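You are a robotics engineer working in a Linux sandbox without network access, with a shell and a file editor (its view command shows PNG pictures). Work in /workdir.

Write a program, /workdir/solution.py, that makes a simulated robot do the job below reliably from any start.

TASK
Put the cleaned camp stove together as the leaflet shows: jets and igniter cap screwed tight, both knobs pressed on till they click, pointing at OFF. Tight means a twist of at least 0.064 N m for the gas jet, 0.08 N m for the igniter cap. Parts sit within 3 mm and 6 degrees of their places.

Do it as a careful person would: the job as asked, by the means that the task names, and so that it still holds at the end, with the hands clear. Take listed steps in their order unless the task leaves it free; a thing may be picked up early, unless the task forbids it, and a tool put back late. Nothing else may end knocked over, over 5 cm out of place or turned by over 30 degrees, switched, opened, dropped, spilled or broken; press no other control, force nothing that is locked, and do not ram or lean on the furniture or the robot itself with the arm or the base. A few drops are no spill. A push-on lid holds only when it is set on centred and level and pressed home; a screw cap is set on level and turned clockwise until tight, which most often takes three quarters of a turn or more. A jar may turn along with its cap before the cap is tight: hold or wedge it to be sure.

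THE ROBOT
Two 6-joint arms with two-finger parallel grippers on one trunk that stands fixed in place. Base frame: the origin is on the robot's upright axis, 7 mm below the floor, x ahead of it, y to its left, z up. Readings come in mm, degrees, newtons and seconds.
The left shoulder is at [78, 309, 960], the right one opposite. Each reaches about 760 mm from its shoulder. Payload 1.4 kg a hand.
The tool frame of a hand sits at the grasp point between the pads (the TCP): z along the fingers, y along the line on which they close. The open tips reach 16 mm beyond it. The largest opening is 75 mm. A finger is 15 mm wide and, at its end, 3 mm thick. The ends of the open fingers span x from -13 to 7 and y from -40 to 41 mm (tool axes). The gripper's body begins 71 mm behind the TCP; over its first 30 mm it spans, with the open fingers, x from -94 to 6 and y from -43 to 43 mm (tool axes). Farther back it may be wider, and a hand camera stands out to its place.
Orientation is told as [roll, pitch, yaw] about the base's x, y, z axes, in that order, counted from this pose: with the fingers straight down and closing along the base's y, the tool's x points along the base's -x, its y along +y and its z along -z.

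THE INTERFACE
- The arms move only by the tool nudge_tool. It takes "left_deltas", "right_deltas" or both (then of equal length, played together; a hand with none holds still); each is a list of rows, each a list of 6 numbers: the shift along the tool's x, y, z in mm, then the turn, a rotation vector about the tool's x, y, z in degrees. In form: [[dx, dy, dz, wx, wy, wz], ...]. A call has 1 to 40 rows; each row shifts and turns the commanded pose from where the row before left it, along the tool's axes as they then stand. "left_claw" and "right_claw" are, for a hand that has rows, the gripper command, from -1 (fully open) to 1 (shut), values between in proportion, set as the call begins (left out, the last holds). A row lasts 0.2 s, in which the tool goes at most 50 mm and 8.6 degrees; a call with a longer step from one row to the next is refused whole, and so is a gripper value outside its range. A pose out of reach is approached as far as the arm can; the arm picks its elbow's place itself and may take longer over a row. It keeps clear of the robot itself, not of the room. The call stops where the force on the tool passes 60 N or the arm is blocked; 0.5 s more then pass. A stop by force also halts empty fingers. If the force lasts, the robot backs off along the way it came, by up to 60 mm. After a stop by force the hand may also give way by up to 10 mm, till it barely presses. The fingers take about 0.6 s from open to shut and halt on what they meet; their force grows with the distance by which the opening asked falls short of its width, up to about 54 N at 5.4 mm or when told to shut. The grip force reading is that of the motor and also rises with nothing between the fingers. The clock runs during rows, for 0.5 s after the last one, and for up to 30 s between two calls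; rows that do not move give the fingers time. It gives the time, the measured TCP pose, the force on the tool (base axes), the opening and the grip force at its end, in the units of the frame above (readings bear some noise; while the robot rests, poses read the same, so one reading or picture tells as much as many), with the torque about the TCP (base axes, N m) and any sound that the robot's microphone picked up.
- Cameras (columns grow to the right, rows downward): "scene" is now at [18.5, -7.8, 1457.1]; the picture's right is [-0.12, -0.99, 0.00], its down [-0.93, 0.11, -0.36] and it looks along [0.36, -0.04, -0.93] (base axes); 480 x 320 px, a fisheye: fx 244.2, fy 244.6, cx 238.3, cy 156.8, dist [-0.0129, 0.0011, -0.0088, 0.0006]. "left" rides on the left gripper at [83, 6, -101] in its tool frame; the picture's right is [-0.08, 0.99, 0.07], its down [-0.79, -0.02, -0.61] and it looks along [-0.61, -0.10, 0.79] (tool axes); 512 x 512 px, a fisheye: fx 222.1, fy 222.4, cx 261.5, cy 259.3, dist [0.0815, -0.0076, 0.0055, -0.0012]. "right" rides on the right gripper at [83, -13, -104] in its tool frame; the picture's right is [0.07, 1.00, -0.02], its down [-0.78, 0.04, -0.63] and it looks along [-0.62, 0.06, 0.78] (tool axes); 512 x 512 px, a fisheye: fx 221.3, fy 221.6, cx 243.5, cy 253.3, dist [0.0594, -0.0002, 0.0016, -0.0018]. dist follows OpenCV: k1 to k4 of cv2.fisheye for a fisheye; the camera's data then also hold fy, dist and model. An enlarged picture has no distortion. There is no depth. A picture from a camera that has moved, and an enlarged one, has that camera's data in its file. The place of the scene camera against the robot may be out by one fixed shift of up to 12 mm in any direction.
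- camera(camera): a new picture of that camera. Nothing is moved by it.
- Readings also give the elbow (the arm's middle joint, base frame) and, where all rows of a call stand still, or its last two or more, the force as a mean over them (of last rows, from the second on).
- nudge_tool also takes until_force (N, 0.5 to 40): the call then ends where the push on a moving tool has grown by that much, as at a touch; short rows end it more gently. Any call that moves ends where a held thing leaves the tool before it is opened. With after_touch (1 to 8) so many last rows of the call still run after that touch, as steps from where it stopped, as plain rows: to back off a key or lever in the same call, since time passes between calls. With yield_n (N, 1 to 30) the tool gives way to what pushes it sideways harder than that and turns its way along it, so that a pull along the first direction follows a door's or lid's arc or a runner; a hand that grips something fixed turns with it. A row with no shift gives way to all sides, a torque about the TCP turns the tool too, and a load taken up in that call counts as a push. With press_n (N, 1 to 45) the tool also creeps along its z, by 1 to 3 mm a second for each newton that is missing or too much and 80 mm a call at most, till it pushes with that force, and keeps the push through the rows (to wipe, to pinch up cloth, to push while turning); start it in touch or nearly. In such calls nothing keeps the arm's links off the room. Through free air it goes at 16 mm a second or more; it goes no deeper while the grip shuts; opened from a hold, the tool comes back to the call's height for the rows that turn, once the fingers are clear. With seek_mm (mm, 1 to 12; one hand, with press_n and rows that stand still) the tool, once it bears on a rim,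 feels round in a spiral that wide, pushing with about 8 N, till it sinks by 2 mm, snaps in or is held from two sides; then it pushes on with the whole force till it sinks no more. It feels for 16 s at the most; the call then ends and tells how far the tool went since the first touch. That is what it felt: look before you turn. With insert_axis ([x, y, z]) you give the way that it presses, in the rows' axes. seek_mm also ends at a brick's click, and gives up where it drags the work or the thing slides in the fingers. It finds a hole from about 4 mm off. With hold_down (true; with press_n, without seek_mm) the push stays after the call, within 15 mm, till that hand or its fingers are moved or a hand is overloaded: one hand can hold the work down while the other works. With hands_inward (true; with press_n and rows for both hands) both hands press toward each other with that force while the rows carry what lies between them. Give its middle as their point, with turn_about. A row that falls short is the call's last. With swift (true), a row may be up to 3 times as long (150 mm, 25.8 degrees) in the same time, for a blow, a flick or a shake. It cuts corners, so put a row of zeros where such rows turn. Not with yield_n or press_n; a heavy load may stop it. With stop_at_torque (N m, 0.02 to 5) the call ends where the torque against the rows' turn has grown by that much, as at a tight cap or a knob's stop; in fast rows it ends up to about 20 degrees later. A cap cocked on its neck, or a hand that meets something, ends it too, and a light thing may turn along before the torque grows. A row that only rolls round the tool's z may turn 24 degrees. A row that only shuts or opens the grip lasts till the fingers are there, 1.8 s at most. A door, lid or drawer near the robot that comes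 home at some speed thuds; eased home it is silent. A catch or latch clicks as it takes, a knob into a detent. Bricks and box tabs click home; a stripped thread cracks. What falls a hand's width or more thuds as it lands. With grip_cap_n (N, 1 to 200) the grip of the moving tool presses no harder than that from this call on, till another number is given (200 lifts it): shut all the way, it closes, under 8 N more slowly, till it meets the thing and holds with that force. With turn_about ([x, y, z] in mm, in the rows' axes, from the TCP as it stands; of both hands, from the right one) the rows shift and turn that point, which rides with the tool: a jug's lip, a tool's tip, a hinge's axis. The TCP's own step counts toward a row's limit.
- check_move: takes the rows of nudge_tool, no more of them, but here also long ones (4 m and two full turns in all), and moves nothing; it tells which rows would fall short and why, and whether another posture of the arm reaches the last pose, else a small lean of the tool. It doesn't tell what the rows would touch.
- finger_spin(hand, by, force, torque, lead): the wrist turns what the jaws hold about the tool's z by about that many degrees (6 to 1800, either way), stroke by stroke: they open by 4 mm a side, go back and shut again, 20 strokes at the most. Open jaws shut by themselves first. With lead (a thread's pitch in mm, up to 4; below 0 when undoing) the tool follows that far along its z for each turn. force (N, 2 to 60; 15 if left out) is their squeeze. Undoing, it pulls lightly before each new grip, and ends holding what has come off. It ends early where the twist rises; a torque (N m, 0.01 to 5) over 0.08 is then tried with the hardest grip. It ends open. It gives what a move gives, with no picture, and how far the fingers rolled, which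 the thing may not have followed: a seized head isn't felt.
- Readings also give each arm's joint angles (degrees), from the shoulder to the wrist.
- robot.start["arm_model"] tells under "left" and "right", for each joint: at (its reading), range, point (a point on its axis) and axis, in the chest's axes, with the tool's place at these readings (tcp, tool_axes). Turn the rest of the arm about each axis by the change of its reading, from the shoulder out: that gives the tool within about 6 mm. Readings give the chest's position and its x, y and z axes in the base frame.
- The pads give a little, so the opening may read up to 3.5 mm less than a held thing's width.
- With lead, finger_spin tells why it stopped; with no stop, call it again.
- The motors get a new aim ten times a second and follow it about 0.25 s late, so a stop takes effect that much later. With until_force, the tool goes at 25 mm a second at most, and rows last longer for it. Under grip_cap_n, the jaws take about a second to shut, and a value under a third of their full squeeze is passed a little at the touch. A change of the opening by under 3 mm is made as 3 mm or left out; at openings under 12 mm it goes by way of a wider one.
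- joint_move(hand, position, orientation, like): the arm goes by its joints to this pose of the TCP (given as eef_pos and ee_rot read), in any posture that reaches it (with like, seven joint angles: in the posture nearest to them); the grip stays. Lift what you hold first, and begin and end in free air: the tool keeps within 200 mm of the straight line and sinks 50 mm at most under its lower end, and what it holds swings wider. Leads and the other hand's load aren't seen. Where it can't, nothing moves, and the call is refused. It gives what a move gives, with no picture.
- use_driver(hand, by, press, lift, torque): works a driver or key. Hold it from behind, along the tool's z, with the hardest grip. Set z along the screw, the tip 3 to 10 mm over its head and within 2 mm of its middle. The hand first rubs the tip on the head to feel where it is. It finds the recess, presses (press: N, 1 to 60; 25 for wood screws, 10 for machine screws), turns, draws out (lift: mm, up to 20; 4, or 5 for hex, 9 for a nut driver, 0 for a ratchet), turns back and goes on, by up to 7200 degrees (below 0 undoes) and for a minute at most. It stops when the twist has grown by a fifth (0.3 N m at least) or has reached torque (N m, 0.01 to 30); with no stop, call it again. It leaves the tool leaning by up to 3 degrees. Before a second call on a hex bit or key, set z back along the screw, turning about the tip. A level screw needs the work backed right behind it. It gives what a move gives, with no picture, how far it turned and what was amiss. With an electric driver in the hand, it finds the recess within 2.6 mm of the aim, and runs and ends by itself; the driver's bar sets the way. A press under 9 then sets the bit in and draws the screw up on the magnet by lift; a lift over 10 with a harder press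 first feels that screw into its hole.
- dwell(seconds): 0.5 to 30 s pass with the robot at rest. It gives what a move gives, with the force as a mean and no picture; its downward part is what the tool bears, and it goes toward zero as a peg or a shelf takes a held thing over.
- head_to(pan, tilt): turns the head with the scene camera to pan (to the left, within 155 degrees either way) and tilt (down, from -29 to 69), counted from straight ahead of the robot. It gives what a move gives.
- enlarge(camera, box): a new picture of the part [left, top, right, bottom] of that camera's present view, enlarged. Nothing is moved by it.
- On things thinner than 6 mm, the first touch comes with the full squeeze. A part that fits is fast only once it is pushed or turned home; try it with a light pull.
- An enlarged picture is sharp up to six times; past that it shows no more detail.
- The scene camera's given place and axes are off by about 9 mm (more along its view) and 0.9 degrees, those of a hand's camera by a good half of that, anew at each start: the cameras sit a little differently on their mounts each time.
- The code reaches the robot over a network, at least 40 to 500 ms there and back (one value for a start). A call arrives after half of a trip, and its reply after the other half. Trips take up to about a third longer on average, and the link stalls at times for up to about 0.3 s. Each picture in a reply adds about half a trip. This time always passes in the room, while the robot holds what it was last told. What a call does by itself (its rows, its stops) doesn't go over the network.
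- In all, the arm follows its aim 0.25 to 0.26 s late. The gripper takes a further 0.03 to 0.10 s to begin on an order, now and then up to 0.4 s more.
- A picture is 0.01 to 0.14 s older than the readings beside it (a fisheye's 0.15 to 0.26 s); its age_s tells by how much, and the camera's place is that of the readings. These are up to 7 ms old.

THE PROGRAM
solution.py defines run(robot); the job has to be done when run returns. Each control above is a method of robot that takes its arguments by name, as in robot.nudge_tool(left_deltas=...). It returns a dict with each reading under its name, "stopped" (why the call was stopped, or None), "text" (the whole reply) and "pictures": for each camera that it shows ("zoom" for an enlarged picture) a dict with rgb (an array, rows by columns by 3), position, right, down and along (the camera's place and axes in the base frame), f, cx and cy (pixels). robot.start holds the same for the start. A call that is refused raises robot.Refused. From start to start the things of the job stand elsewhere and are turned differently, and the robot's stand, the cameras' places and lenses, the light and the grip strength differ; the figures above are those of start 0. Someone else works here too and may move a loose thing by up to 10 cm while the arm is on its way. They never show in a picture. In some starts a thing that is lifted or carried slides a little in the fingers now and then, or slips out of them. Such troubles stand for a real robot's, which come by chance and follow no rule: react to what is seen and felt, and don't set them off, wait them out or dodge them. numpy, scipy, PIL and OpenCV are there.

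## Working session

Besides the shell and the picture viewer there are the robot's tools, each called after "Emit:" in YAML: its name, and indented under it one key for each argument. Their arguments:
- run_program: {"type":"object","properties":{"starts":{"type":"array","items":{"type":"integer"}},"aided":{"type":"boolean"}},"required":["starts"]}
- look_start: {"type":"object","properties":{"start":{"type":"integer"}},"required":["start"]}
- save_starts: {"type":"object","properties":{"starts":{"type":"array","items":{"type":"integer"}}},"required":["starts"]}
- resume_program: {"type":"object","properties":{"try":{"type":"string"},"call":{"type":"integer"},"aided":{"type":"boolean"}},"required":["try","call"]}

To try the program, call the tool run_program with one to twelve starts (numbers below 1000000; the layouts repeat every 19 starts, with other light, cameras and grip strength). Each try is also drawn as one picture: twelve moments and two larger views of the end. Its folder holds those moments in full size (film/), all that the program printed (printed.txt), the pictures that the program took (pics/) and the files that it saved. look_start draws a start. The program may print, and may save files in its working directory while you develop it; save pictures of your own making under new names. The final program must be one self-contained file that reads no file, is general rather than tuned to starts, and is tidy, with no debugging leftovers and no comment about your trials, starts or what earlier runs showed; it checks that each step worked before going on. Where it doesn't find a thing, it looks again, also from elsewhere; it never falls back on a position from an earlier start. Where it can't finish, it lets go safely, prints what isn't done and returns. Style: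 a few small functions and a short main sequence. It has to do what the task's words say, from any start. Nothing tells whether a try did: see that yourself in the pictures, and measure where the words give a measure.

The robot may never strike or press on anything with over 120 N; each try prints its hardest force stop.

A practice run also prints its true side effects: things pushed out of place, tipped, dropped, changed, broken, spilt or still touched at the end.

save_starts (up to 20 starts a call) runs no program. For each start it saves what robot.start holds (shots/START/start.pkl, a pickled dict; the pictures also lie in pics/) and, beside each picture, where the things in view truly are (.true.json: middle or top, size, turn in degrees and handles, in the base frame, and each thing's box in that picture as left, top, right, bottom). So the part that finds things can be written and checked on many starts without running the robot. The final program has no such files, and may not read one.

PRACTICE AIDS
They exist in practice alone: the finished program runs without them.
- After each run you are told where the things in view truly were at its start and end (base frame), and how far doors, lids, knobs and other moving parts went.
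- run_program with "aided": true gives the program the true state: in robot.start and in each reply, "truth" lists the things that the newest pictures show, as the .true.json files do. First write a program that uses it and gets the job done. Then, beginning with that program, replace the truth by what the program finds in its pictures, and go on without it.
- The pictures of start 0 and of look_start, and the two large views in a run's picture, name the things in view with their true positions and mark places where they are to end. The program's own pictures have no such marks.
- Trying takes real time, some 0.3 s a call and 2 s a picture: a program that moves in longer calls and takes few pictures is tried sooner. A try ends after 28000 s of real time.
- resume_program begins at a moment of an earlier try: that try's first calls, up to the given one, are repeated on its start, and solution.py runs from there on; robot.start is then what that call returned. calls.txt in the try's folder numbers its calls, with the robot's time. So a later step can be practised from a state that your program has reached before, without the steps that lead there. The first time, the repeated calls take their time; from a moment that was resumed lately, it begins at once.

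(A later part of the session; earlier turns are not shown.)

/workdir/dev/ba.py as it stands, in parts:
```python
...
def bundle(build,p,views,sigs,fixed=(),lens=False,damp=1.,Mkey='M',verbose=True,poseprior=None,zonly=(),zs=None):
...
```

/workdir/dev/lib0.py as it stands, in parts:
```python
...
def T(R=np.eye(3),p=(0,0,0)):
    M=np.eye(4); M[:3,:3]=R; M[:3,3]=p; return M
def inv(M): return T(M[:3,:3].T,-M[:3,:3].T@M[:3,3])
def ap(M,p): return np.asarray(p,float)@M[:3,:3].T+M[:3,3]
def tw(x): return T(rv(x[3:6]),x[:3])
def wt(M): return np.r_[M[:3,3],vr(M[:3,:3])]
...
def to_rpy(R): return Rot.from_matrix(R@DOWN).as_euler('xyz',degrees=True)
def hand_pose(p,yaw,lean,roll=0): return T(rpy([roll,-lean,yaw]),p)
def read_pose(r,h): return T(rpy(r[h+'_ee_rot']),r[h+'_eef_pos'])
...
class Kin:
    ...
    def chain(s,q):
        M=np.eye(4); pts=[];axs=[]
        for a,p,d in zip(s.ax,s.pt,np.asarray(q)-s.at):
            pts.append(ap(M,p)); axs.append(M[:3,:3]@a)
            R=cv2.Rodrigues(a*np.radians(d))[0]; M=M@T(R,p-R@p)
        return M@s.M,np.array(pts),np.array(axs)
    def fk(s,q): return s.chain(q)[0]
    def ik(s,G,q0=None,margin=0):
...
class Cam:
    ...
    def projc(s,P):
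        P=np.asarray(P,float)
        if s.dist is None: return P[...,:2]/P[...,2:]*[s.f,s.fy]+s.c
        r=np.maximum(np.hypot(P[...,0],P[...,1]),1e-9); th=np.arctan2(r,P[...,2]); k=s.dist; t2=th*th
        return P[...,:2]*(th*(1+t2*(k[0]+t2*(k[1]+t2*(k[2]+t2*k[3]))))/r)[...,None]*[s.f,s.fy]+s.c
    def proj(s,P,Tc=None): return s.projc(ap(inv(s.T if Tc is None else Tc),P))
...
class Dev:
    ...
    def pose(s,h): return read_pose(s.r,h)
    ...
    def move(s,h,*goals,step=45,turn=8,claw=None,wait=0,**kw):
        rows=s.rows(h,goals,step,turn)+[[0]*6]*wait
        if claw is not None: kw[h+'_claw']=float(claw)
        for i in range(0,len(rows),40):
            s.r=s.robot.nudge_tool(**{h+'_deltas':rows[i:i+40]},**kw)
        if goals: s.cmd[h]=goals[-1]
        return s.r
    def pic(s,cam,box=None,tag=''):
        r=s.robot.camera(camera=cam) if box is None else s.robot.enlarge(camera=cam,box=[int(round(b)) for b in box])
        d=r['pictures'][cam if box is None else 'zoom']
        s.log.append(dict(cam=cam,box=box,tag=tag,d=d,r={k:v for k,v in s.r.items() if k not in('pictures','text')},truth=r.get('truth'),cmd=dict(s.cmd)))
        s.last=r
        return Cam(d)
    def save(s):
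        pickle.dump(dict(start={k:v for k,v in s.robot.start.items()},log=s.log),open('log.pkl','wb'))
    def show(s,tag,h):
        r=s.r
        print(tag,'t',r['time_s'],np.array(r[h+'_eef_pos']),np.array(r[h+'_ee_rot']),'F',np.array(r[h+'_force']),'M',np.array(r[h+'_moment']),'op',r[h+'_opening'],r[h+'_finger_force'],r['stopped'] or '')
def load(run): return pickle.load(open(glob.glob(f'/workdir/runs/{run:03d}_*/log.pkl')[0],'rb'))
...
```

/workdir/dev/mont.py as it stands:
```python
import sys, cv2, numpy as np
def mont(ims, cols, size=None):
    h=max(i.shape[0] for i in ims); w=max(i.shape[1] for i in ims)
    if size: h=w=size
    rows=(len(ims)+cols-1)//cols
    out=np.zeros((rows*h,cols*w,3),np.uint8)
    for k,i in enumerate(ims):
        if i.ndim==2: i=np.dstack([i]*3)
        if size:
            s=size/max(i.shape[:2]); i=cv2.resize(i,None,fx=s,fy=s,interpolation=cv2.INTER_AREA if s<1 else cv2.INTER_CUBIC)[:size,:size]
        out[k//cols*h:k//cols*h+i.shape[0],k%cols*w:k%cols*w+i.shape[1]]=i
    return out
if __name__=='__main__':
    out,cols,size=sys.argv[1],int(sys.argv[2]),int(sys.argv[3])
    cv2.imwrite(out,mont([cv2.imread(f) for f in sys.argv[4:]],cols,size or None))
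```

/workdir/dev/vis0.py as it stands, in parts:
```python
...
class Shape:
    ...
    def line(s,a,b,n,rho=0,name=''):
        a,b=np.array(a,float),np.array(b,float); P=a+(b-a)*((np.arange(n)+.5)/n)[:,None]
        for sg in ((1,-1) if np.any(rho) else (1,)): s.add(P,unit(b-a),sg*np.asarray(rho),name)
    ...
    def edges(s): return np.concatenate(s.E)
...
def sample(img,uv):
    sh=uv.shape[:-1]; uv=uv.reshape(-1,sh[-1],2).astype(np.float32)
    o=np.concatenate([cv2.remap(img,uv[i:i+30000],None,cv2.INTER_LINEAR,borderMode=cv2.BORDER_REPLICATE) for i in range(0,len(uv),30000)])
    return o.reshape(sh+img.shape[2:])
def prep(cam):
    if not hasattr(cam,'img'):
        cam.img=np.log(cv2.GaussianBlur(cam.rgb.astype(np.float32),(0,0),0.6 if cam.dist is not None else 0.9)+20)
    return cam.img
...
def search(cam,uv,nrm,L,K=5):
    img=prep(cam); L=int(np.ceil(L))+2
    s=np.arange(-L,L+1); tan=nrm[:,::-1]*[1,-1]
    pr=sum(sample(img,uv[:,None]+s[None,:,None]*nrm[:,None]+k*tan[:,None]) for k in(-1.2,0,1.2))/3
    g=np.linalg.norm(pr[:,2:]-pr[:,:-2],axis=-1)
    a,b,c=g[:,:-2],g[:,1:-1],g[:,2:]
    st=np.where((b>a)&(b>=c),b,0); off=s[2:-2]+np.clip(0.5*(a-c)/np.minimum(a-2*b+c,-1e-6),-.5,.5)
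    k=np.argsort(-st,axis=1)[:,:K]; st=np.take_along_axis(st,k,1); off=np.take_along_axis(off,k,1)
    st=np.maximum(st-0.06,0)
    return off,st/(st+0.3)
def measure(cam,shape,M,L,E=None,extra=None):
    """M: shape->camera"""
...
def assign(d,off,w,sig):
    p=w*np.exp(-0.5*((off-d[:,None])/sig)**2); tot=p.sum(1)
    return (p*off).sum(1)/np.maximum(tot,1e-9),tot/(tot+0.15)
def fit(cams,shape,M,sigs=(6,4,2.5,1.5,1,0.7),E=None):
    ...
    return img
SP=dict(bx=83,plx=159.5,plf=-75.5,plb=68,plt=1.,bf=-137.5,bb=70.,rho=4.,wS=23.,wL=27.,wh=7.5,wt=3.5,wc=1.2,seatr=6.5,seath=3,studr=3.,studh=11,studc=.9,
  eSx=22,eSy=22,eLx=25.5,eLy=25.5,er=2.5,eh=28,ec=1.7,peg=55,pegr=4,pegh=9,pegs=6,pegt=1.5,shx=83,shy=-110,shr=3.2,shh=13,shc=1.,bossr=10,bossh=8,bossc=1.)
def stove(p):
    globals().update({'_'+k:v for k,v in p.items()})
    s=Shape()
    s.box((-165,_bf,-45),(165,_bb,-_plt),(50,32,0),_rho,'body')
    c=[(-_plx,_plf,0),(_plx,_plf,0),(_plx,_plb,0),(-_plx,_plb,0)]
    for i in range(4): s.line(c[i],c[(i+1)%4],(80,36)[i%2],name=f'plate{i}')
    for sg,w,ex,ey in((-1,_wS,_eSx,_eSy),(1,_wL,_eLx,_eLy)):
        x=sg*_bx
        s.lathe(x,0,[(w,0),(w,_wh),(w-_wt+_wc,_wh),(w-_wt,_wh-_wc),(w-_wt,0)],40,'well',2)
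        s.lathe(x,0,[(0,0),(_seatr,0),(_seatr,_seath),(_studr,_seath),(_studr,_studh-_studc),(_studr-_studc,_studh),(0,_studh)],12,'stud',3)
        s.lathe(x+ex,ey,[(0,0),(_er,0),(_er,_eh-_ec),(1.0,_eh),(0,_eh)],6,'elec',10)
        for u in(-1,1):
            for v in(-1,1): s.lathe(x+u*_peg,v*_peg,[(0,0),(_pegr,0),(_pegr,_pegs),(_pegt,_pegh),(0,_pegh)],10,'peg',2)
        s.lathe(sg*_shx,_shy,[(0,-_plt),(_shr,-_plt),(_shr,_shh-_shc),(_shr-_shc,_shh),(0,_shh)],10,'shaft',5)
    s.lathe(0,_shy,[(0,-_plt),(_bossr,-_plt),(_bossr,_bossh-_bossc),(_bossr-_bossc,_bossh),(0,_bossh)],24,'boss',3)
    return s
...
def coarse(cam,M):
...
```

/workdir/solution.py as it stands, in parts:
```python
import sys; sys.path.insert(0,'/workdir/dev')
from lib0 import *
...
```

View /tmp/m.png

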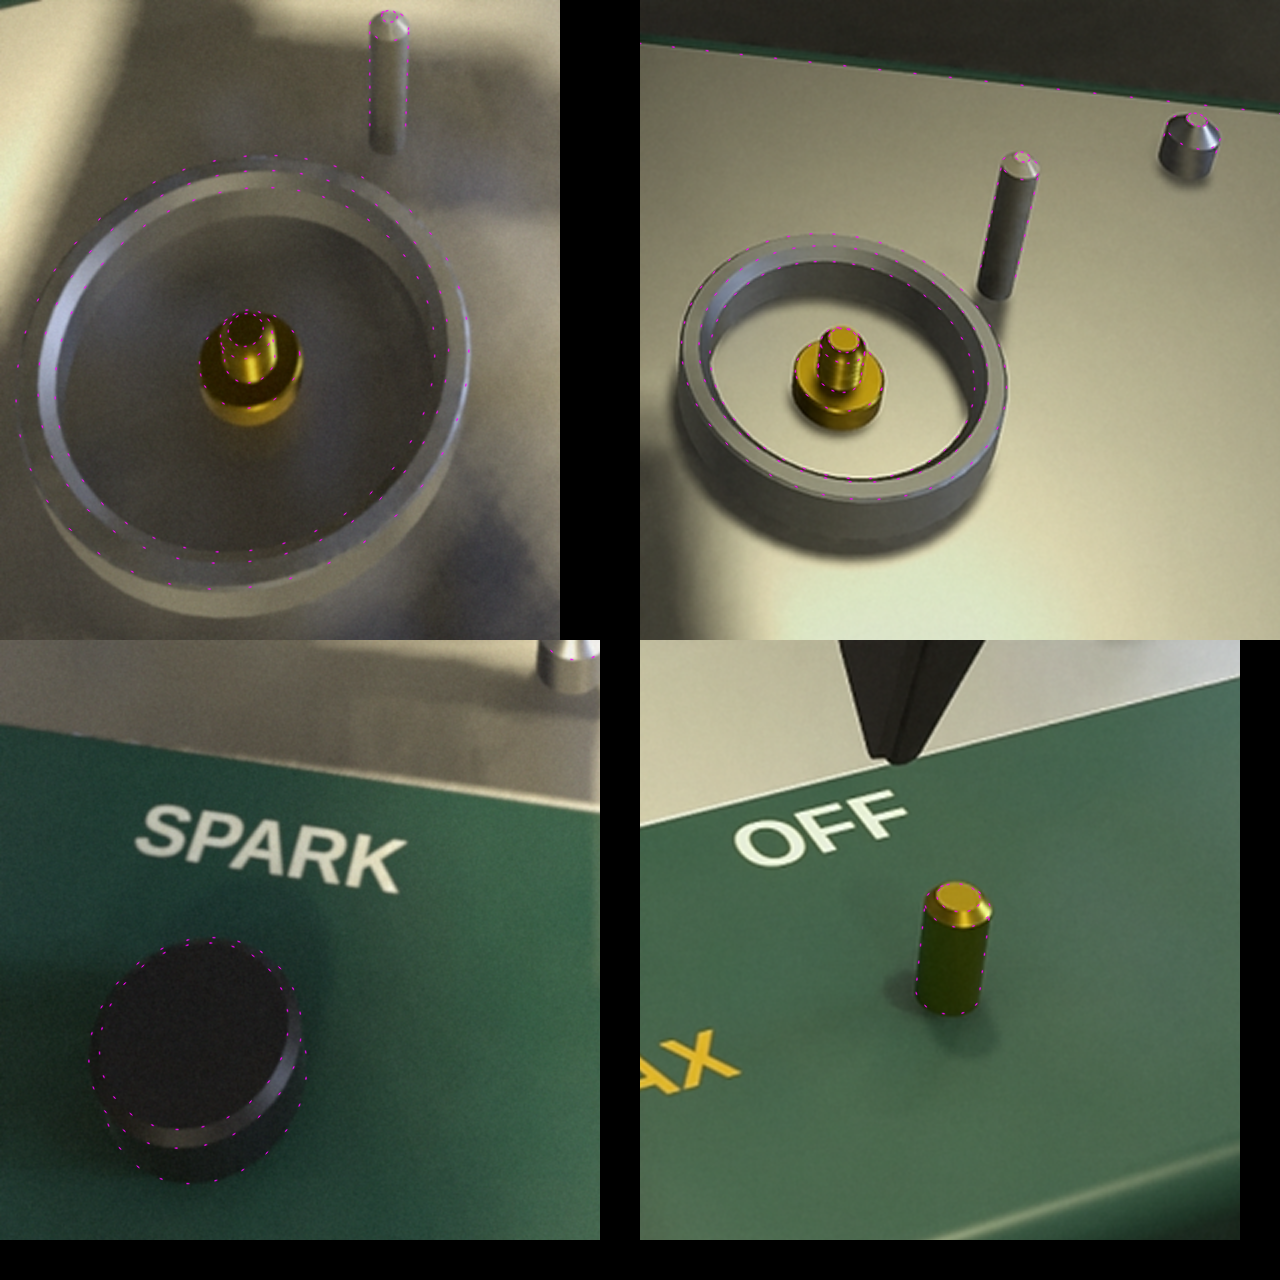

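```bash
cd /workdir/dev; sed -i 's/s.box((-165,_bf,-45),(165,_bb,-_plt)/s.box((-_bw,_bf,_bz),(_bw,_bb,-_plt)/; s/SP=dict(bx=83,/SP=dict(bw=165,bz=-45,bx=83,/' vis0.py
cat > /tmp/a.py <<'E'
import sys; sys.path.insert(0,'/workdir/dev')
from ba import *
from mont import mont
views=pickle.load(open('/tmp/views.pkl','rb'))
p=dict(SP); p.update(bx=83,shx=83,shy=-107.4,peg=55,wS=21.6,wL=25.6,wt=3.9,wh=7,wc=1.5,seatr=6,seath=3,studh=10,studc=1,er=2.5,eh=25,ec=1.8,pegr=4,pegh=8,pegs=5.5,shr=3,shh=11,bossr=9,bossh=8,plt=1,eSx=22.7,eSy=22.7,eLx=26.7,eLy=26.7,bf=-136.5,bb=73,rho=5,plb=70.5,plf=-73.7,plx=160.5)
pos='bx plx plf plb bf bb eSx eSy eLx eLy peg shx shy bw bz rho'.split(); shp=[k for k in p if k not in pos]
p=bundle(stove,p,views,[2,1.5,1.2,1,1,.8,.8],fixed=shp+['bx','rho'],zs=4)
for zs in(3,2,1.5):
    p=bundle(stove,p,views,[.8,.8,.7,.7],zonly=shp,zs=zs,fixed=['bx','plt','wh']+(['wc','studc','shc','bossc','ec','pegt'] if zs>2 else []))
pickle.dump((p,views),open('/tmp/views2.pkl','wb'))
sh=stove(p); E=sh.edges(); R={}
for v in views:
    c=v['cams'][0]; k,uv,nrm,off,w=measure(c,sh,v['M'],3); t,ww=assign(np.zeros(len(k)),off,w,1)
    for n,a,b in zip(E[k,7],t,ww): R.setdefault(sh.names[int(n)],[]).append((a,b))
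print({n:(len(r),round(np.average(np.array(r)[:,0],weights=np.array(r)[:,1]+1e-9),2).item(),round(np.sqrt(np.average(np.array(r)[:,0]**2,weights=np.array(r)[:,1]+1e-9)),2).item(),round(np.mean(np.array(r)[:,1]),2).item()) for n,r in R.items() if len(r)>100})
bundle(stove,p,views,[.7],lens=True,zs=1.5)
E
python3 /tmp/a.py
cat > /tmp/b.py <<'E'
import sys; sys.path.insert(0,'/workdir/dev')
from ba import *
p,views=pickle.load(open('/tmp/views2.pkl','rb'))
st=load(6)['start']
for h in('right','left'):
    V=[v for v in views if v['run']==6 and v['h']==h]; K=Kin(st,h)
    Q=[K.ik(read_pose(v['r'],h),np.array(v['r'][h+'_joint angles'])[J])[0] for v in V]
    print('fk err',np.abs([wt(inv(K.fk(np.array(v['r'][h+'_joint angles'])[J]))@read_pose(v['r'],h)) for v in V]).max(0))
    X0=inv(read_pose(st,h))@Cam(st['pictures'][h]).T
    print('mount var',np.abs([wt(inv(X0)@inv(read_pose(v['r'],h))@v['cams'][0].T) for v in V]).max(0))
    Q=[K.ik(v['cams'][0].T@inv(X0),q)[0] for v,q in zip(V,Q)]
    QC=[K.ik(v['cmd'][h],q)[0] for v,q in zip(V,Q)]
    def tau(q):
        M,pts,axs=K.chain(q); ms=[(1,(pts[1]+pts[2])/2,1.4),(2,(pts[2]+pts[3])/2,1.),(3,(pts[3]+pts[4])/2,.45),(4,pts[5],.4),(5,ap(M,[-30,0,-80]),.7)]
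        return np.array([sum(np.cross(c-pts[j],[0,0,-9.81*m])@axs[j] for i,c,m in ms if i>=j)/1000 for j in range(6)])
    TA=[tau(q) for q in Q]
    for mode in range(4):
        def f(x,pr=True):
            r=[]
            for v,q,t,qc in zip(V,Q,TA,QC):
                C=K.fk(q+x[:6]+(mode>0)*x[18:24]*t+(mode>1)*x[24:30]*np.sign(qc-q))@X0@tw(x[6:12]); S=v['S']@tw(x[12:18])
                M=v['M'].copy(); M[:3,3]*=1+x[30]/100*(mode>2)
                r.append(wt(inv(C)@S@inv(M))/[.3,.3,.3,.1,.1,.1])
            return np.r_[np.ravel(r),x/np.r_[[3]*6,[4]*3,[.5]*3,3,3,3,.01,.01,1,[.5]*12,2]] if pr else np.array(r)*[.3,.3,.3,.1,.1,.1]
        x=least_squares(f,np.zeros(31)).x
        print(h,mode,'rms',f(x,False).std(0)); 
        if mode in(0,3): print(x[:30].reshape(-1,6),x[30])
E
python3 /tmp/b.py
```

```text
0.686 {'bw': 166.96, 'bz': -45.49, 'bx': 83.0, 'plx': 159.88, 'plf': -74.11, 'plb': 70.21, 'plt': 1.0, 'bf': -136.17, 'bb': 74.25, 'rho': 5.0, 'wS': 21.6, 'wL': 25.6, 'wh': 7.0, 'wt': 3.9, 'wc': 1.5, 'seatr': 6.0, 'seath': 3.0, 'studr': 3.0, 'studh': 10.0, 'studc': 1.0, 'eSx': 22.53, 'eSy': 22.61, 'eLx': 26.53, 'eLy': 26.91, 'er': 2.5, 'eh': 25.0, 'ec': 1.8, 'peg': 54.89, 'pegr': 4.0, 'pegh': 8.0, 'pegs': 5.5, 'pegt': 1.5, 'shx': 82.94, 'shy': -107.09, 'shr': 3.0, 'shh': 11.0, 'shc': 1.0, 'bossr': 9.0, 'bossh': 8.0, 'bossc': 1.0}
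0.662 {'bw': 166.71, 'bz': -45.18, 'bx': 83.0, 'plx': 159.84, 'plf': -74.08, 'plb': 69.85, 'plt': 1.0, 'bf': -136.19, 'bb': 73.31, 'rho': 4.14, 'wS': 21.38, 'wL': 25.72, 'wh': 7.0, 'wt': 3.87, 'wc': 1.5, 'seatr': 5.88, 'seath': 3.41, 'studr': 2.93, 'studh': 10.29, 'studc': 1.0, 'eSx': 22.56, 'eSy': 22.73, 'eLx': 26.55, 'eLy': 26.79, 'er': 2.43, 'eh': 25.39, 'ec': 1.8, 'peg': 54.86, 'pegr': 4.07, 'pegh': 8.56, 'pegs': 5.91, 'pegt': 1.5, 'shx': 82.97, 'shy': -107.15, 'shr': 2.98, 'shh': 11.35, 'shc': 1.0, 'bossr': 9.14, 'bossh': 8.56, 'bossc': 1.0}
0.661 {'bw': 166.75, 'bz': -45.27, 'bx': 83.0, 'plx': 159.91, 'plf': -74.2, 'plb': 69.58, 'plt': 1.0, 'bf': -136.3, 'bb': 73.07, 'rho': 4.18, 'wS': 21.68, 'wL': 25.82, 'wh': 7.0, 'wt': 4.02, 'wc': 1.47, 'seatr': 5.93, 'seath': 3.23, 'studr': 2.88, 'studh': 10.07, 'studc': 0.87, 'eSx': 22.56, 'eSy': 22.73, 'eLx': 26.59, 'eLy': 26.61, 'er': 2.5, 'eh': 25.56, 'ec': 1.88, 'peg': 54.88, 'pegr': 4.04, 'pegh': 8.44, 'pegs': 5.89, 'pegt': 1.48, 'shx': 82.98, 'shy': -107.25, 'shr': 2.98, 'shh': 11.35, 'shc': 0.98, 'bossr': 9.13, 'bossh': 8.54, 'bossc': 0.99}
0.659 {'bw': 166.78, 'bz': -45.46, 'bx': 83.0, 'plx': 159.92, 'plf': -74.23, 'plb': 69.54, 'plt': 1.0, 'bf': -136.33, 'bb': 73.06, 'rho': 4.21, 'wS': 21.75, 'wL': 25.88, 'wh': 7.0, 'wt': 4.08, 'wc': 1.48, 'seatr': 5.94, 'seath': 3.27, 'studr': 2.92, 'studh': 10.1, 'studc': 0.95, 'eSx': 22.56, 'eSy': 22.72, 'eLx': 26.6, 'eLy': 26.59, 'er': 2.52, 'eh': 25.57, 'ec': 1.82, 'peg': 54.89, 'pegr': 4.04, 'pegh': 8.47, 'pegs': 5.98, 'pegt': 1.48, 'shx': 82.98, 'shy': -107.28, 'shr': 2.98, 'shh': 11.36, 'shc': 0.99, 'bossr': 9.12, 'bossh': 8.52, 'bossc': 1.02}
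{'body.0-11': (742, -0.02, 0.37, 0.81), 'body.011': (1912, 0.08, 0.39, 0.8), 'body.11-1': (949, 0.02, 0.41, 0.78), 'plate0': (2761, -0.1, 0.36, 0.81), 'plate2': (3078, -0.03, 0.32, 0.81), 'plate3': (1214, -0.11, 0.39, 0.79), 'well.c0': (1470, -0.08, 0.39, 0.73), 'well.c1': (3069, 0.11, 0.63, 0.6), 'well.c2': (3072, 0.26, 0.79, 0.65), 'well.c3': (2873, -0.07, 0.56, 0.74), 'well.c4': (1526, 0.14, 0.41, 0.74), 'stud.c1': (494, 0.06, 0.34, 0.82), 'stud.c2': (811, 0.06, 0.87, 0.66), 'stud.c3': (540, 0.21, 0.66, 0.66), 'stud.c4': (868, 0.32, 0.82, 0.64), 'stud.c5': (935, 0.12, 0.75, 0.68), 'stud.s1': (468, -0.07, 0.51, 0.77), 'stud.s3': (413, -0.03, 0.52, 0.75), 'elec.c1': (234, 0.29, 0.56, 0.69), 'elec.c2': (386, 0.06, 0.53, 0.64), 'elec.c3': (446, 0.02, 0.76, 0.55), 'elec.s1': (1551, 0.06, 0.5, 0.74), 'peg.c1': (1582, 0.17, 0.44, 0.76), 'peg.c2': (2663, 0.06, 0.61, 0.68), 'peg.c3': (2965, 0.17, 0.69, 0.62), 'peg.s1': (1183, -0.02, 0.55, 0.73), 'shaft.c1': (324, 0.55, 0.67, 0.77), 'shaft.c2': (572, 0.3, 0.67, 0.75), 'shaft.c3': (604, -0.18, 0.7, 0.72), 'shaft.s1': (544, -0.04, 0.63, 0.77), 'boss.c1': (381, 0.35, 0.48, 0.8), 'boss.c2': (740, 0.11, 0.51, 0.74), 'boss.c3': (771, -0.3, 0.68, 0.68), 'boss.s1': (152, -0.02, 0.4, 0.76), 'body.0-1-1': (563, 0.02, 0.41, 0.76), 'body.111': (892, 0.05, 0.57, 0.75), 'plate1': (1098, -0.08, 0.44, 0.79)}
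[(6, 'left'), (6, 'right'), (7, 'left'), (7, 'right')] [[-0.58  0.48  0.09]
 [ 0.07  0.07  0.03]
 [-0.3  -0.37 -0.24]
 [-0.18 -0.57 -0.54]]
fk err [0.76 0.64 0.88 0.1  0.13 0.08]
mount var [0.5  0.69 0.45 0.11 0.11 0.09]
right 0 rms [0.7  0.95 0.82 0.1  0.17 0.11]
[[-0.6   0.37  0.48 -0.69 -1.37 -2.14]
 [ 4.42 -0.12 -0.7   0.15  0.48  0.11]
 [-0.98  1.47 -1.36 -0.01  0.01 -0.09]
 [ 0.    0.    0.    0.    0.    0.  ]
 [ 0.    0.    0.    0.    0.    0.  ]] 0.0
right 1 rms [0.69 0.93 0.65 0.12 0.16 0.11]
right 2 rms [0.46 0.66 0.56 0.14 0.12 0.11]
right 3 rms [0.45 0.64 0.55 0.14 0.12 0.11]
[[-0.59 -1.84  1.08 -0.29 -1.31 -2.06]
 [ 4.74  1.17 -0.62  0.11  0.47  0.09]
 [-0.23 -0.04  3.57 -0.01  0.01 -0.17]
 [-0.    0.13 -0.05 -0.17  0.22 -0.28]
 [-0.1  -0.06 -0.07 -0.05 -0.    0.03]] -0.49706393597596576
fk err [0.77 0.63 0.74 0.05 0.13 0.09]
mount var [0.57 0.83 0.5  0.3  0.25 0.18]
left 0 rms [0.98 0.91 0.55 0.21 0.17 0.14]
[[ 0.07  0.78 -2.15  4.27  2.63  1.09]
 [-2.66 -3.03 -5.    0.64  0.04  0.15]
 [-3.56 -5.96  5.88 -0.   -0.01  0.62]
 [ 0.    0.    0.    0.    0.    0.  ]
 [ 0.    0.    0.    0.    0.    0.  ]] 0.0
left 1 rms [0.98 0.9  0.55 0.2  0.16 0.15]
left 2 rms [0.7  0.92 0.38 0.19 0.08 0.13]
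left 3 rms [0.7  0.92 0.37 0.2  0.08 0.13]
[[ 0.09  0.85 -3.15  4.18  2.54  1.08]
 [-2.95 -2.15 -4.7   0.53  0.07  0.18]
 [-2.33 -4.18  3.78 -0.   -0.    0.59]
 [-0.    0.04  0.1   0.02  0.48  0.14]
 [-0.12 -0.06 -0.03  0.02 -0.05 -0.  ]] 0.14798112915200812
```

```bash
cd /workdir; python3 - <<'E'
s=open('dev/vis0.py').read()
s=s.replace("cam.img=np.log(cv2.GaussianBlur(cam.rgb.astype(np.float32),(0,0),0.6 if cam.dist is not None else 0.9)+20)","cam.img=cv2.GaussianBlur(cam.rgb.astype(np.float32),(0,0),0.6 if cam.dist is not None else 0.9)")
s=s.replace("st=np.where((b>a)&(b>=c),b,0);","st=np.where((b>a)&(b>=c),b/(pr[:,2:-2].mean(-1)+20),0);")
open('dev/vis0.py','w').write(s)
E
cat > solution.py <<'E'
import sys; sys.path.insert(0,'/workdir/dev')
from lib0 import *
def run(robot):
    D=Dev(robot)
    D.r=robot.head_to(pan=0,tilt=56)
    c=D.pic('scene'); th=D.last['truth']
    st=[t for t in th if t['name']=='camp stove'][0]
    sx,sy,sz=st['centre']
    rng=np.random.default_rng(1)
    for h,sg in (('right',-1),('left',1)):
        home=D.cmd[h]; k=0
        while k<10:
            yaw=rng.uniform(-70,70)-sg*20; lean=rng.uniform(0,35); roll=rng.uniform(-15,15)
            p=np.array([sx+rng.uniform(-50,110)*np.cos(np.radians(yaw))+rng.uniform(-30,30),sy+sg*30+rng.uniform(-120,120)+60*np.sin(np.radians(yaw)),sz+rng.uniform(90,180)])
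            G=hand_pose(p,yaw,lean,roll)
            q,e=D.kin[h].ik(G,margin=8)
            if e>0.5: continue
            if k==0: D.move(h,T(G[:3,:3],[p[0]-50,p[1],990]))
            D.move(h,G,wait=8); k+=1
            D.pic(h,tag='cal')
        G=hand_pose([sx+20,sy+sg*80,sz+80],-sg*20,20)
        for d in [(20,0,0,0,0,0),(0,20,0,0,0,0),(0,0,20,0,0,0),(0,0,0,6,0,0),(0,0,0,0,6,0),(0,0,0,0,0,8)]:
            for s in(1,-1):
                D.move(h,G@tw(np.array(d)*s),G@tw(np.array(d)*s),G@tw(np.array(d)*s/2),G,wait=7); D.pic(h,tag='cal')
        for claw in (-1,-.5,0,.5,1,-1):
            D.move(h,claw=claw,wait=3); c=D.pic(h,tag='fing'); u=c.proj(D.pose(h)[:3,3]); D.pic(h,[u[0]-85,u[1]-60,u[0]+85,u[1]+110],tag='fing')
            D.show(h,h)
        D.move(h,T(home[:3,:3],[400,sg*200,990]),home)
    D.move('left',hand_pose([450,sy+110,950],-50,15),hand_pose([sx-10,sy+90,sz+100],-80,20))
    D.move('right',hand_pose([450,sy-100,950],0,15))
    for yaw in (0,-50,35):
        D.move('right',hand_pose([sx-30,sy-20,sz+50],yaw,0),wait=8)
        D.pic('right',tag='pair'); c=D.pic('left',tag='pair'); u=c.proj(ap(D.pose('right'),[0,0,-15]))
        D.pic('left',[u[0]-65,u[1]-65,u[0]+65,u[1]+65],tag='pair')
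    D.save()
E
```

```text
(no output)
```

Emit:
run_program:
  starts: [30]
  aided: true

```text
start 30: the program ran to its end; ended at 183 s after 144 calls; force stops 0; side effects: none; picture: runs/008_start30/film.png
truly, at the start (base frame, mm): camp stove middle [513.0, 18.0, 781.0], turned -85.0 degrees; small burner head middle [515.0, 295.0, 759.0], turned 147.0 degrees; small flame ring middle [429.0, 293.0, 759.0], turned -103.0 degrees; small burner cap middle [409.0, 410.0, 756.0], turned 125.0 degrees; pan support middle [638.0, 349.0, 775.0], turned 90.0 degrees; large burner head middle [534.0, -304.0, 759.0], turned -47.0 degrees; large flame ring middle [426.0, -277.0, 759.0], turned 55.0 degrees; large burner cap middle [471.0, -355.0, 756.0], turned 176.0 degrees; pan support middle [658.0, -258.0, 775.0], turned 105.0 degrees; gas jet middle [521.0, 221.0, 756.0], turned 74.0 degrees; gas knob middle [450.0, 228.0, 762.0], turned -17.0 degrees; gas knob middle [440.0, -196.0, 762.0], turned -177.0 degrees; igniter cap middle [484.0, 408.0, 758.0], turned 4.0 degrees; beige parts tray middle [568.0, -287.0, 750.0], turned -84.0 degrees; beige parts tray middle [551.0, 334.0, 750.0], turned -84.0 degrees
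truly, at the end (base frame, mm): camp stove middle [513.0, 18.0, 781.0], turned -85.0 degrees; small burner head middle [515.0, 295.0, 759.0], turned 147.0 degrees; small flame ring middle [429.0, 293.0, 759.0], turned -103.0 degrees; pan support middle [638.0, 349.0, 775.0], turned 90.0 degrees; large burner head middle [534.0, -304.0, 759.0], turned -47.0 degrees; large flame ring middle [426.0, -277.0, 759.0], turned 55.0 degrees; large burner cap middle [471.0, -355.0, 756.0], turned 176.0 degrees; pan support middle [658.0, -258.0, 775.0], turned 105.0 degrees; gas jet middle [521.0, 221.0, 756.0], turned 74.0 degrees; gas knob middle [450.0, 228.0, 762.0], turned -17.0 degrees; gas jet middle [496.0, -216.0, 756.0], turned 102.0 degrees; gas knob middle [440.0, -196.0, 762.0], turned -177.0 degrees; igniter cap middle [484.0, 408.0, 758.0], turned 4.0 degrees; camp stove leaflet middle [781.0, 49.0, 1030.0], turned -84.0 degrees; beige parts tray middle [551.0, 334.0, 750.0], turned -84.0 degrees; beige parts tray middle [568.0, -287.0, 750.0], turned -84.0 degrees
right t 77.6 [532.5 -61.5 864.8] [ -0.1 -20.1  20.5] F [-4.4 -2.8 -0.7] M [0.01 0.02 0.04] op 75.0 0.1 
right t 79.3 [533.7 -60.7 864.6] [  0.  -20.5  20.4] F [ 0.2 -0.4 -0.1] M [-0.01  0.03  0.05] op 56.0 0.0 
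right t 81.0 [532.7 -61.1 863.8] [  0.  -20.3  20.3] F [1.4 1.1 0.7] M [-0.03  0.    0.04] op 38.0 0.1 
right t 82.6 [532.3 -61.1 863.6] [  0.  -20.2  20.2] F [-3.4 -1.4 -0.3] M [-0.02 -0.01 -0.01] op 19.0 0.2 
right t 84.3 [533.2 -60.8 863.9] [  0.  -20.5  20.3] F [0.3 0.1 0.6] M [-0.01 -0.01 -0.01] op 0.0 38.2 
right t 86.2 [532.2 -61.1 864.1] [  0.  -20.2  20.2] F [-2.7 -0.3 -0.2] M [ 0.04 -0.03  0.01] op 74.9 0.1 
left t 157.8 [546.9  76.  863. ] [  3.5 -23.6 -47. ] F [ 2.1 -0.6  0.2] M [-0.01  0.02  0.01] op 75.0 0.1 
left t 159.5 [546.8  76.  862.9] [  3.6 -23.6 -47.3] F [0.8 0.2 0.6] M [ 0.02 -0.04 -0.01] op 56.0 0.1 
left t 161.2 [546.4  76.8 862. ] [  3.6 -23.5 -47.4] F [ 2.9 -0.7  0.2] M [0.05 0.   0.  ] op 38.0 0.0 
left t 162.9 [546.3  76.6 861.9] [  3.6 -23.5 -47.4] F [ 1.6 -0.7  0.6] M [ 0.01  0.03 -0.01] op 19.0 0.0 
left t 164.6 [546.2  76.5 862. ] [  3.6 -23.5 -47.4] F [ 1.2 -0.3 -0.1] M [-0.01  0.   -0.02] op 0.0 38.4 
left t 166.4 [546.1  76.8 861.9] [  3.6 -23.4 -47.4] F [ 0.7 -1.2  0.1] M [ 0.01  0.   -0.02] op 75.0 0.1
```

```bash
cd /workdir/dev; cat > /tmp/a.py <<'E'
import sys; sys.path.insert(0,'/workdir/dev')
from ba import *
from mont import mont
p,views=pickle.load(open('/tmp/views2.pkl','rb'))
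p={k:v*82/83 for k,v in p.items()}
for v in views:
    v['M'][:3,3]*=82/83
    for c in v['cams']: del c.img
st=stove(p); run=8
L=load(run)['log']
t=[t for t in L[0]['truth'] if t['name']=='camp stove'][0]
S=T(rv([0,0,t['yaw']]),t['centre'][:2]+[t['foot_top_z'][0]+51])@T(p=[0,20,0])
masks={}
for h in('left','right'):
    ims=np.array([l['d']['rgb'].max(2) for l in L if l['cam']==h and l['box'] is None][:10])
    masks[h]=cv2.dilate(cv2.morphologyEx((np.percentile(ims,90,axis=0)<85).astype(np.uint8),cv2.MORPH_OPEN,np.ones((3,3))),np.ones((9,9)))>0
n=0
for i,l in enumerate(L):
    if l['tag'] in('cal','pair') and l['box'] is None:
        h=l['cam']; e=wt(inv(l['cmd'][h])@read_pose(l['r'],h))
        if h=='left' and n<4: print(i,e,l['r']['stopped'],l['r'][h+'_joint angles'],to_rpy(l['cmd'][h][:3,:3])); n+=1
        c=Cam(l['d']); c.mask=masks[h]; M,sc,H=fit([c],st,coarse(c,inv(c.T)@S))
        views.append(dict(run=run,i=i,h=h,M=M,sc=sc,cams=[c],S=S,r=l['r'],cmd=l['cmd'],tag=l['tag']))
print(np.array([v['sc'] for v in views if v['run']==8]))
pos='bx plx plf plb bf bb eSx eSy eLx eLy peg shx shy bw bz rho'.split(); shp=[k for k in p if k not in pos]
p=bundle(stove,p,views,[1,.8,.8,.7,.7,.7,.6,.6],zonly=shp,zs=1.5,fixed=['bx'])
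pickle.dump((p,views),open('/tmp/views3.pkl','wb'))
z=[l['d']['rgb'][::-1,::-1] for l in L if l['tag']=='pair' and l['box']]+[l['d']['rgb'][::-1,::-1] for l in L if l['tag']=='fing' and l['box']][0:9:3]
wr('/tmp/m.png',mont(z,3))
E
python3 /tmp/a.py; sed -i 's/views2/views3/; s/load(6)/load(8)/; s/==6/==8/; s/    QC=.*/    Cm=[inv(v["cmd"][h])@read_pose(v["r"],h) for v in V]; B=read_pose(V[15]["r"],h)@inv(V[15]["cmd"][h]) if h=="left" else np.eye(4); QC=[K.ik(B@v["cmd"][h],q)[0] for v,q in zip(V,Q)]/' /tmp/b.py; cat >> /tmp/b.py <<'E'
        if mode==1 and h=='right':
            for v,q,t,qc in zip(V,Q,TA,QC):
                qq=q+x[:6]+x[18:24]*t; print(K.ik(v['S']@tw(x[12:18])@inv(v['M'])@inv(X0@tw(x[6:12])),qq)[0]-qq,qc-q)
E
python3 /tmp/b.py
```

```text
35 [ 3.08 -1.15 -4.35 -0.18  0.11 -0.15] None [18.2, 44.4, 0.0, 57.5, 58.8, 91.9, 5.2] [ -0.03 -19.51 -12.96]
36 [-15.07   4.87   0.46   3.04   0.61   5.37] None [36.1, 50.7, 0.0, 51.7, 72.7, 111.4, 72.3] [  2.55 -22.71  42.58]
37 [ 0.01  9.61 -6.57  2.84 -0.69  4.56] None [31.6, 40.0, 0.0, 69.2, 40.5, 77.4, -21.3] [  0.45 -31.94 -51.1 ]
38 [-15.04  -7.88   1.57   3.01   1.41   5.69] None [20.5, 41.4, 0.0, 64.8, 51.2, 101.4, 49.0] [-10.18 -23.25  39.36]
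[0.62 0.65 0.65 0.65 0.64 0.65 0.64 0.66 0.65 0.55 0.62 0.62 0.61 0.62 0.63 0.63 0.62 0.62 0.63 0.62 0.62 0.62 0.61 0.67 0.29 0.65 0.48 0.37 0.3  0.65 0.34 0.65 0.66 0.65 0.64
 0.67 0.66 0.67 0.65 0.67 0.66 0.66 0.66 0.66 0.63 0.64 0.6  0.63 0.64 0.63]
0.555 {'bw': 165.08, 'bz': -42.32, 'bx': 82.0, 'plx': 158.06, 'plf': -72.98, 'plb': 69.89, 'plt': -2.62, 'bf': -135.18, 'bb': 71.95, 'rho': 6.1, 'wS': 21.27, 'wL': 25.29, 'wh': 10.07, 'wt': 3.82, 'wc': 1.52, 'seatr': 5.86, 'seath': 6.2, 'studr': 2.9, 'studh': 12.94, 'studc': 0.89, 'eSx': 22.41, 'eSy': 22.62, 'eLx': 26.26, 'eLy': 26.38, 'er': 2.48, 'eh': 27.9, 'ec': 1.73, 'peg': 54.25, 'pegr': 4.0, 'pegh': 11.1, 'pegs': 8.58, 'pegt': 1.47, 'shx': 81.94, 'shy': -106.11, 'shr': 2.98, 'shh': 14.59, 'shc': 1.0, 'bossr': 9.0, 'bossh': 11.61, 'bossc': 1.02}
fk err [0.67 0.73 0.93 0.09 0.12 0.09]
mount var [0.36 0.65 0.5  0.13 0.05 0.1 ]
right 0 rms [0.83 0.62 0.63 0.13 0.21 0.13]
[[-0.54  0.06 -0.53  0.48 -1.39 -2.38]
 [ 1.93  5.55  5.12  0.37 -0.14 -0.27]
 [-0.25  0.77  0.42 -0.01  0.01  0.23]
 [ 0.    0.    0.    0.    0.    0.  ]
 [ 0.    0.    0.    0.    0.    0.  ]] 0.0
right 1 rms [0.83 0.64 0.51 0.1  0.22 0.12]
[ 0.05 -0.3   0.2  -0.02 -0.01  0.05] [ 0.01  0.52 -0.32 -0.08 -0.23 -0.15]
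[ 0.06 -0.34  0.34 -0.43 -0.43 -0.05] [-0.17 -0.01  0.13 -0.11  0.13  0.24]
[ 0.25 -0.12  0.49 -0.44  0.1  -0.01] [ 0.26 -0.53  0.06 -0.1   0.69  0.29]
[ 0.29  0.02  0.06 -0.2   0.07 -0.11] [ 0.13  0.7   0.37 -0.28  0.4   0.5 ]
[ 0.12  0.02 -0.25  0.19 -0.11 -0.08] [-0.2   0.51 -0.16  0.14 -0.36 -0.14]
[-0.03 -0.05 -0.2   0.1  -0.1   0.08] [ 0.39  0.61 -0.11  0.04  0.47  0.45]
[-0.04  0.24 -0.33  0.34 -0.04  0.12] [ 0.36 -1.09  0.72  0.04  0.42  0.5 ]
[-0.09  0.03 -0.03  0.   -0.03  0.01] [ 0.08  0.65 -0.1  -0.57 -0.7  -0.51]
[-0.11  0.11 -0.07  0.06 -0.07 -0.13] [ 0.17 -0.94  0.44  0.08  0.27  0.44]
[ 0.11 -0.19  0.36 -0.3  -0.   -0.02] [-0.05  2.07 -2.99  1.75  0.02 -0.3 ]
[ 0.14 -0.01 -0.04  0.03 -0.04 -0.01] [-0.15  0.88 -0.89  0.65  0.15 -0.02]
[ 0.03  0.17 -0.18  0.17 -0.05 -0.06] [ 0.05 -0.62 -0.34  0.05  0.16 -0.04]
[ 0.13  0.18 -0.25  0.22  0.04 -0.02] [-0.24 -0.42 -0.78  0.28 -0.21 -0.46]
[-0.17 -0.05  0.11  0.   -0.08 -0.06] [ 0.11 -0.3  -0.7   0.28  0.31  0.07]
[-0.13  0.1  -0.06  0.07 -0.05 -0.08] [ 0.15 -0.95 -0.43  0.57  0.32  0.06]
[-0.12 -0.04 -0.    0.03 -0.04 -0.03] [ 0.15  1.   -0.52 -0.36  0.32  0.09]
[ 0.12  0.11 -0.13  0.13  0.07 -0.01] [-0.16 -0.43  0.15 -0.23 -0.27 -0.43]
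[-0.15  0.12 -0.13  0.11  0.   -0.  ] [ 0.21 -0.02 -0.44  0.22  0.17  0.18]
[-0.18  0.09 -0.08  0.09 -0.04 -0.06] [ 0.19 -0.93  0.63 -0.28  0.29  0.14]
[-0.11 -0.15  0.22 -0.14 -0.   -0.02] [ 0.07  1.08 -1.13  0.59 -0.16  0.15]
[-0.12 -0.18  0.3  -0.15  0.02  0.02] [ 0.14  0.76 -0.85  0.43 -0.01 -0.24]
[ 0.11 -0.07  0.11 -0.04 -0.   -0.09] [-0.13  0.35  0.25 -0.44 -0.    0.36]
[-0.15 -0.07  0.17 -0.17  0.26  0.2 ] [  2.41  33.04 -34.47  14.94  -5.24   2.84]
[ 0.04  0.23 -0.36  0.35  0.03 -0.01] [  2.06  30.39 -41.76  18.29  -4.43   3.17]
[-0.12 -0.02  0.15 -0.17  0.4   0.39] [  5.31  32.91 -33.19  14.15  -5.5  -31.13]
right 2 rms [0.56 0.63 0.46 0.09 0.18 0.12]
right 3 rms [0.56 0.6  0.48 0.1  0.18 0.12]
[[-0.47  0.02 -0.43  0.46 -1.4  -2.36]
 [ 1.77  4.66  5.48  0.36 -0.16 -0.28]
 [ 0.01  0.32  1.42 -0.01  0.01  0.23]
 [-0.    0.01 -0.09  0.71 -0.29 -0.05]
 [-0.1  -0.03  0.02  0.01 -0.1  -0.04]] -0.3585755610084361
fk err [0.74 0.7  0.76 0.11 0.13 0.11]
mount var [0.35 0.37 0.33 0.13 0.1  0.13]
left 0 rms [4.18 3.54 4.78 0.91 0.43 1.01]
[[ 0.28  5.01 -6.43  4.48  2.63  1.04]
 [ 0.85  1.95  2.54  0.35  0.08  0.02]
 [ 1.71  1.5   0.13 -0.01 -0.01  0.59]
 [ 0.    0.    0.    0.    0.    0.  ]
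 [ 0.    0.    0.    0.    0.    0.  ]] 0.0
left 1 rms [4.25 3.5  4.73 0.87 0.41 1.01]
left 2 rms [4.33 3.34 4.46 0.9  0.4  0.97]
left 3 rms [4.35 3.32 4.45 0.9  0.4  0.97]
[[  0.29   5.61 -11.58   5.17   2.64   1.13]
 [  2.07   7.03  -0.08   0.39   0.19   0.06]
 [  2.92   2.91   2.91  -0.    -0.01   0.75]
 [ -0.    -0.01   0.87  -1.36  -0.1    0.59]
 [  0.18   0.02   0.08   0.28   0.33  -0.09]] 0.36829110431844064
```

View /tmp/m.png

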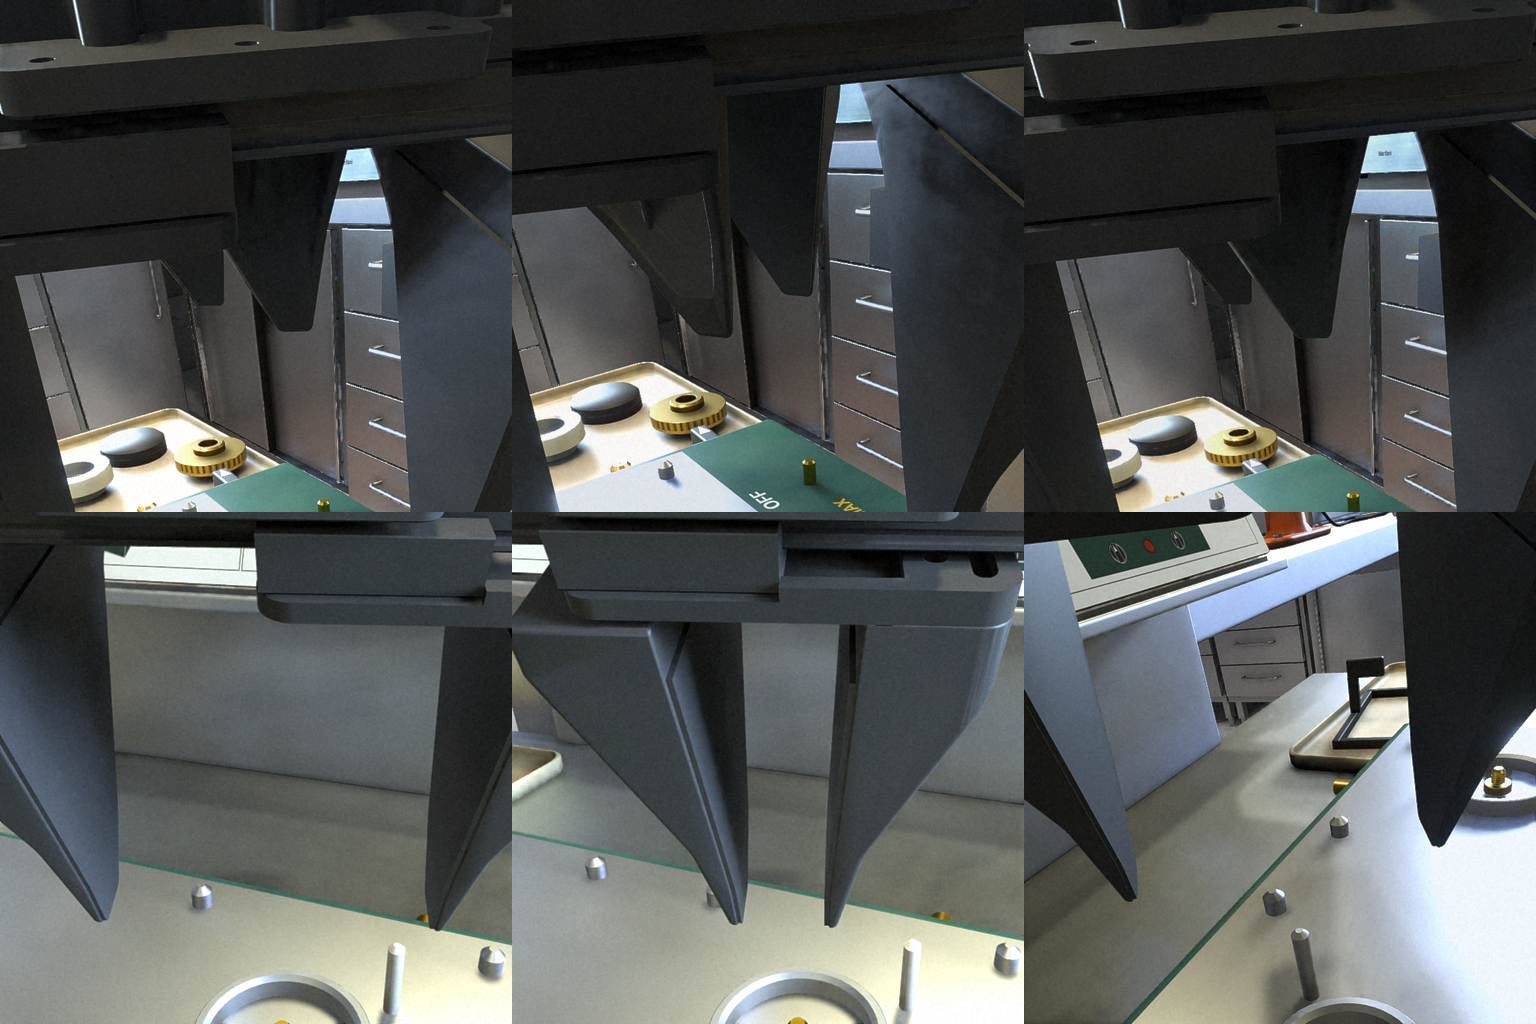

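```bash
cd /workdir/dev; cat > /tmp/a.py <<'E'
import sys; sys.path.insert(0,'/workdir/dev')
from ba import *
from mont import mont
p,views=pickle.load(open('/tmp/views3.pkl','rb'))
D=load(8); L=D['log']; st=D['start']
X={h:inv(read_pose(st,h))@Cam(st['pictures'][h]).T for h in('left','right')}
X['right']=X['right']@tw([1.8,5,5.3,.36,-.15,-.28])
z=[l for l in L if l['tag']=='fing' and l['box'] and l['cam']=='right']
out=[]
def grid(img,x0,z0,s):
    for x in range(-60,21,10): cv2.line(img,(int((x-x0)*s),0),(int((x-x0)*s),999),(255,255,0) if x else (255,0,0),1); cv2.putText(img,str(x),(int((x-x0)*s),12),0,.4,(255,0,0))
    for x in range(-70,21,10): cv2.line(img,(0,int((x-z0)*s)),(999,int((x-z0)*s)),(255,255,0) if x else (255,0,0),1); cv2.putText(img,str(x),(0,int((x-z0)*s)),0,.4,(255,0,0))
    return img
gx,gz=np.meshgrid(np.arange(-60,25,1/6),np.arange(-70,25,1/6))
g=lambda a:(255*(a/255.)**.55).astype(np.uint8)
for l,y in((z[0],37.5),(z[0],-37.5)):
    c=Cam(l['d']); out.append(grid(g(sample(c.rgb,c.projc(ap(inv(X['right']),np.dstack([gx,0*gx+y,gz]))))),-60,-70,6))
pr=[v for v in views if v.get('tag')=='pair']; zz=[l for l in L if l['tag']=='pair' and l['box']]
for k,y in((0,37.5),):
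    M=pr[2*k+1]['M']@inv(pr[2*k]['M'])@inv(X['right']); c=Cam(zz[k]['d'])
    out.append(grid(g(sample(c.rgb,c.projc(ap(M,np.dstack([gx,0*gx+y,gz]))))),-60,-70,6))
wr('/tmp/m.png',mont(out,3))
print(X['right'])
E
python3 /tmp/a.py
```

```text
[[   0.03   -0.75   -0.66   76.62]
 [   1.      0.02    0.02  -11.21]
 [  -0.     -0.66    0.75 -105.48]
 [   0.      0.      0.      1.  ]]
```

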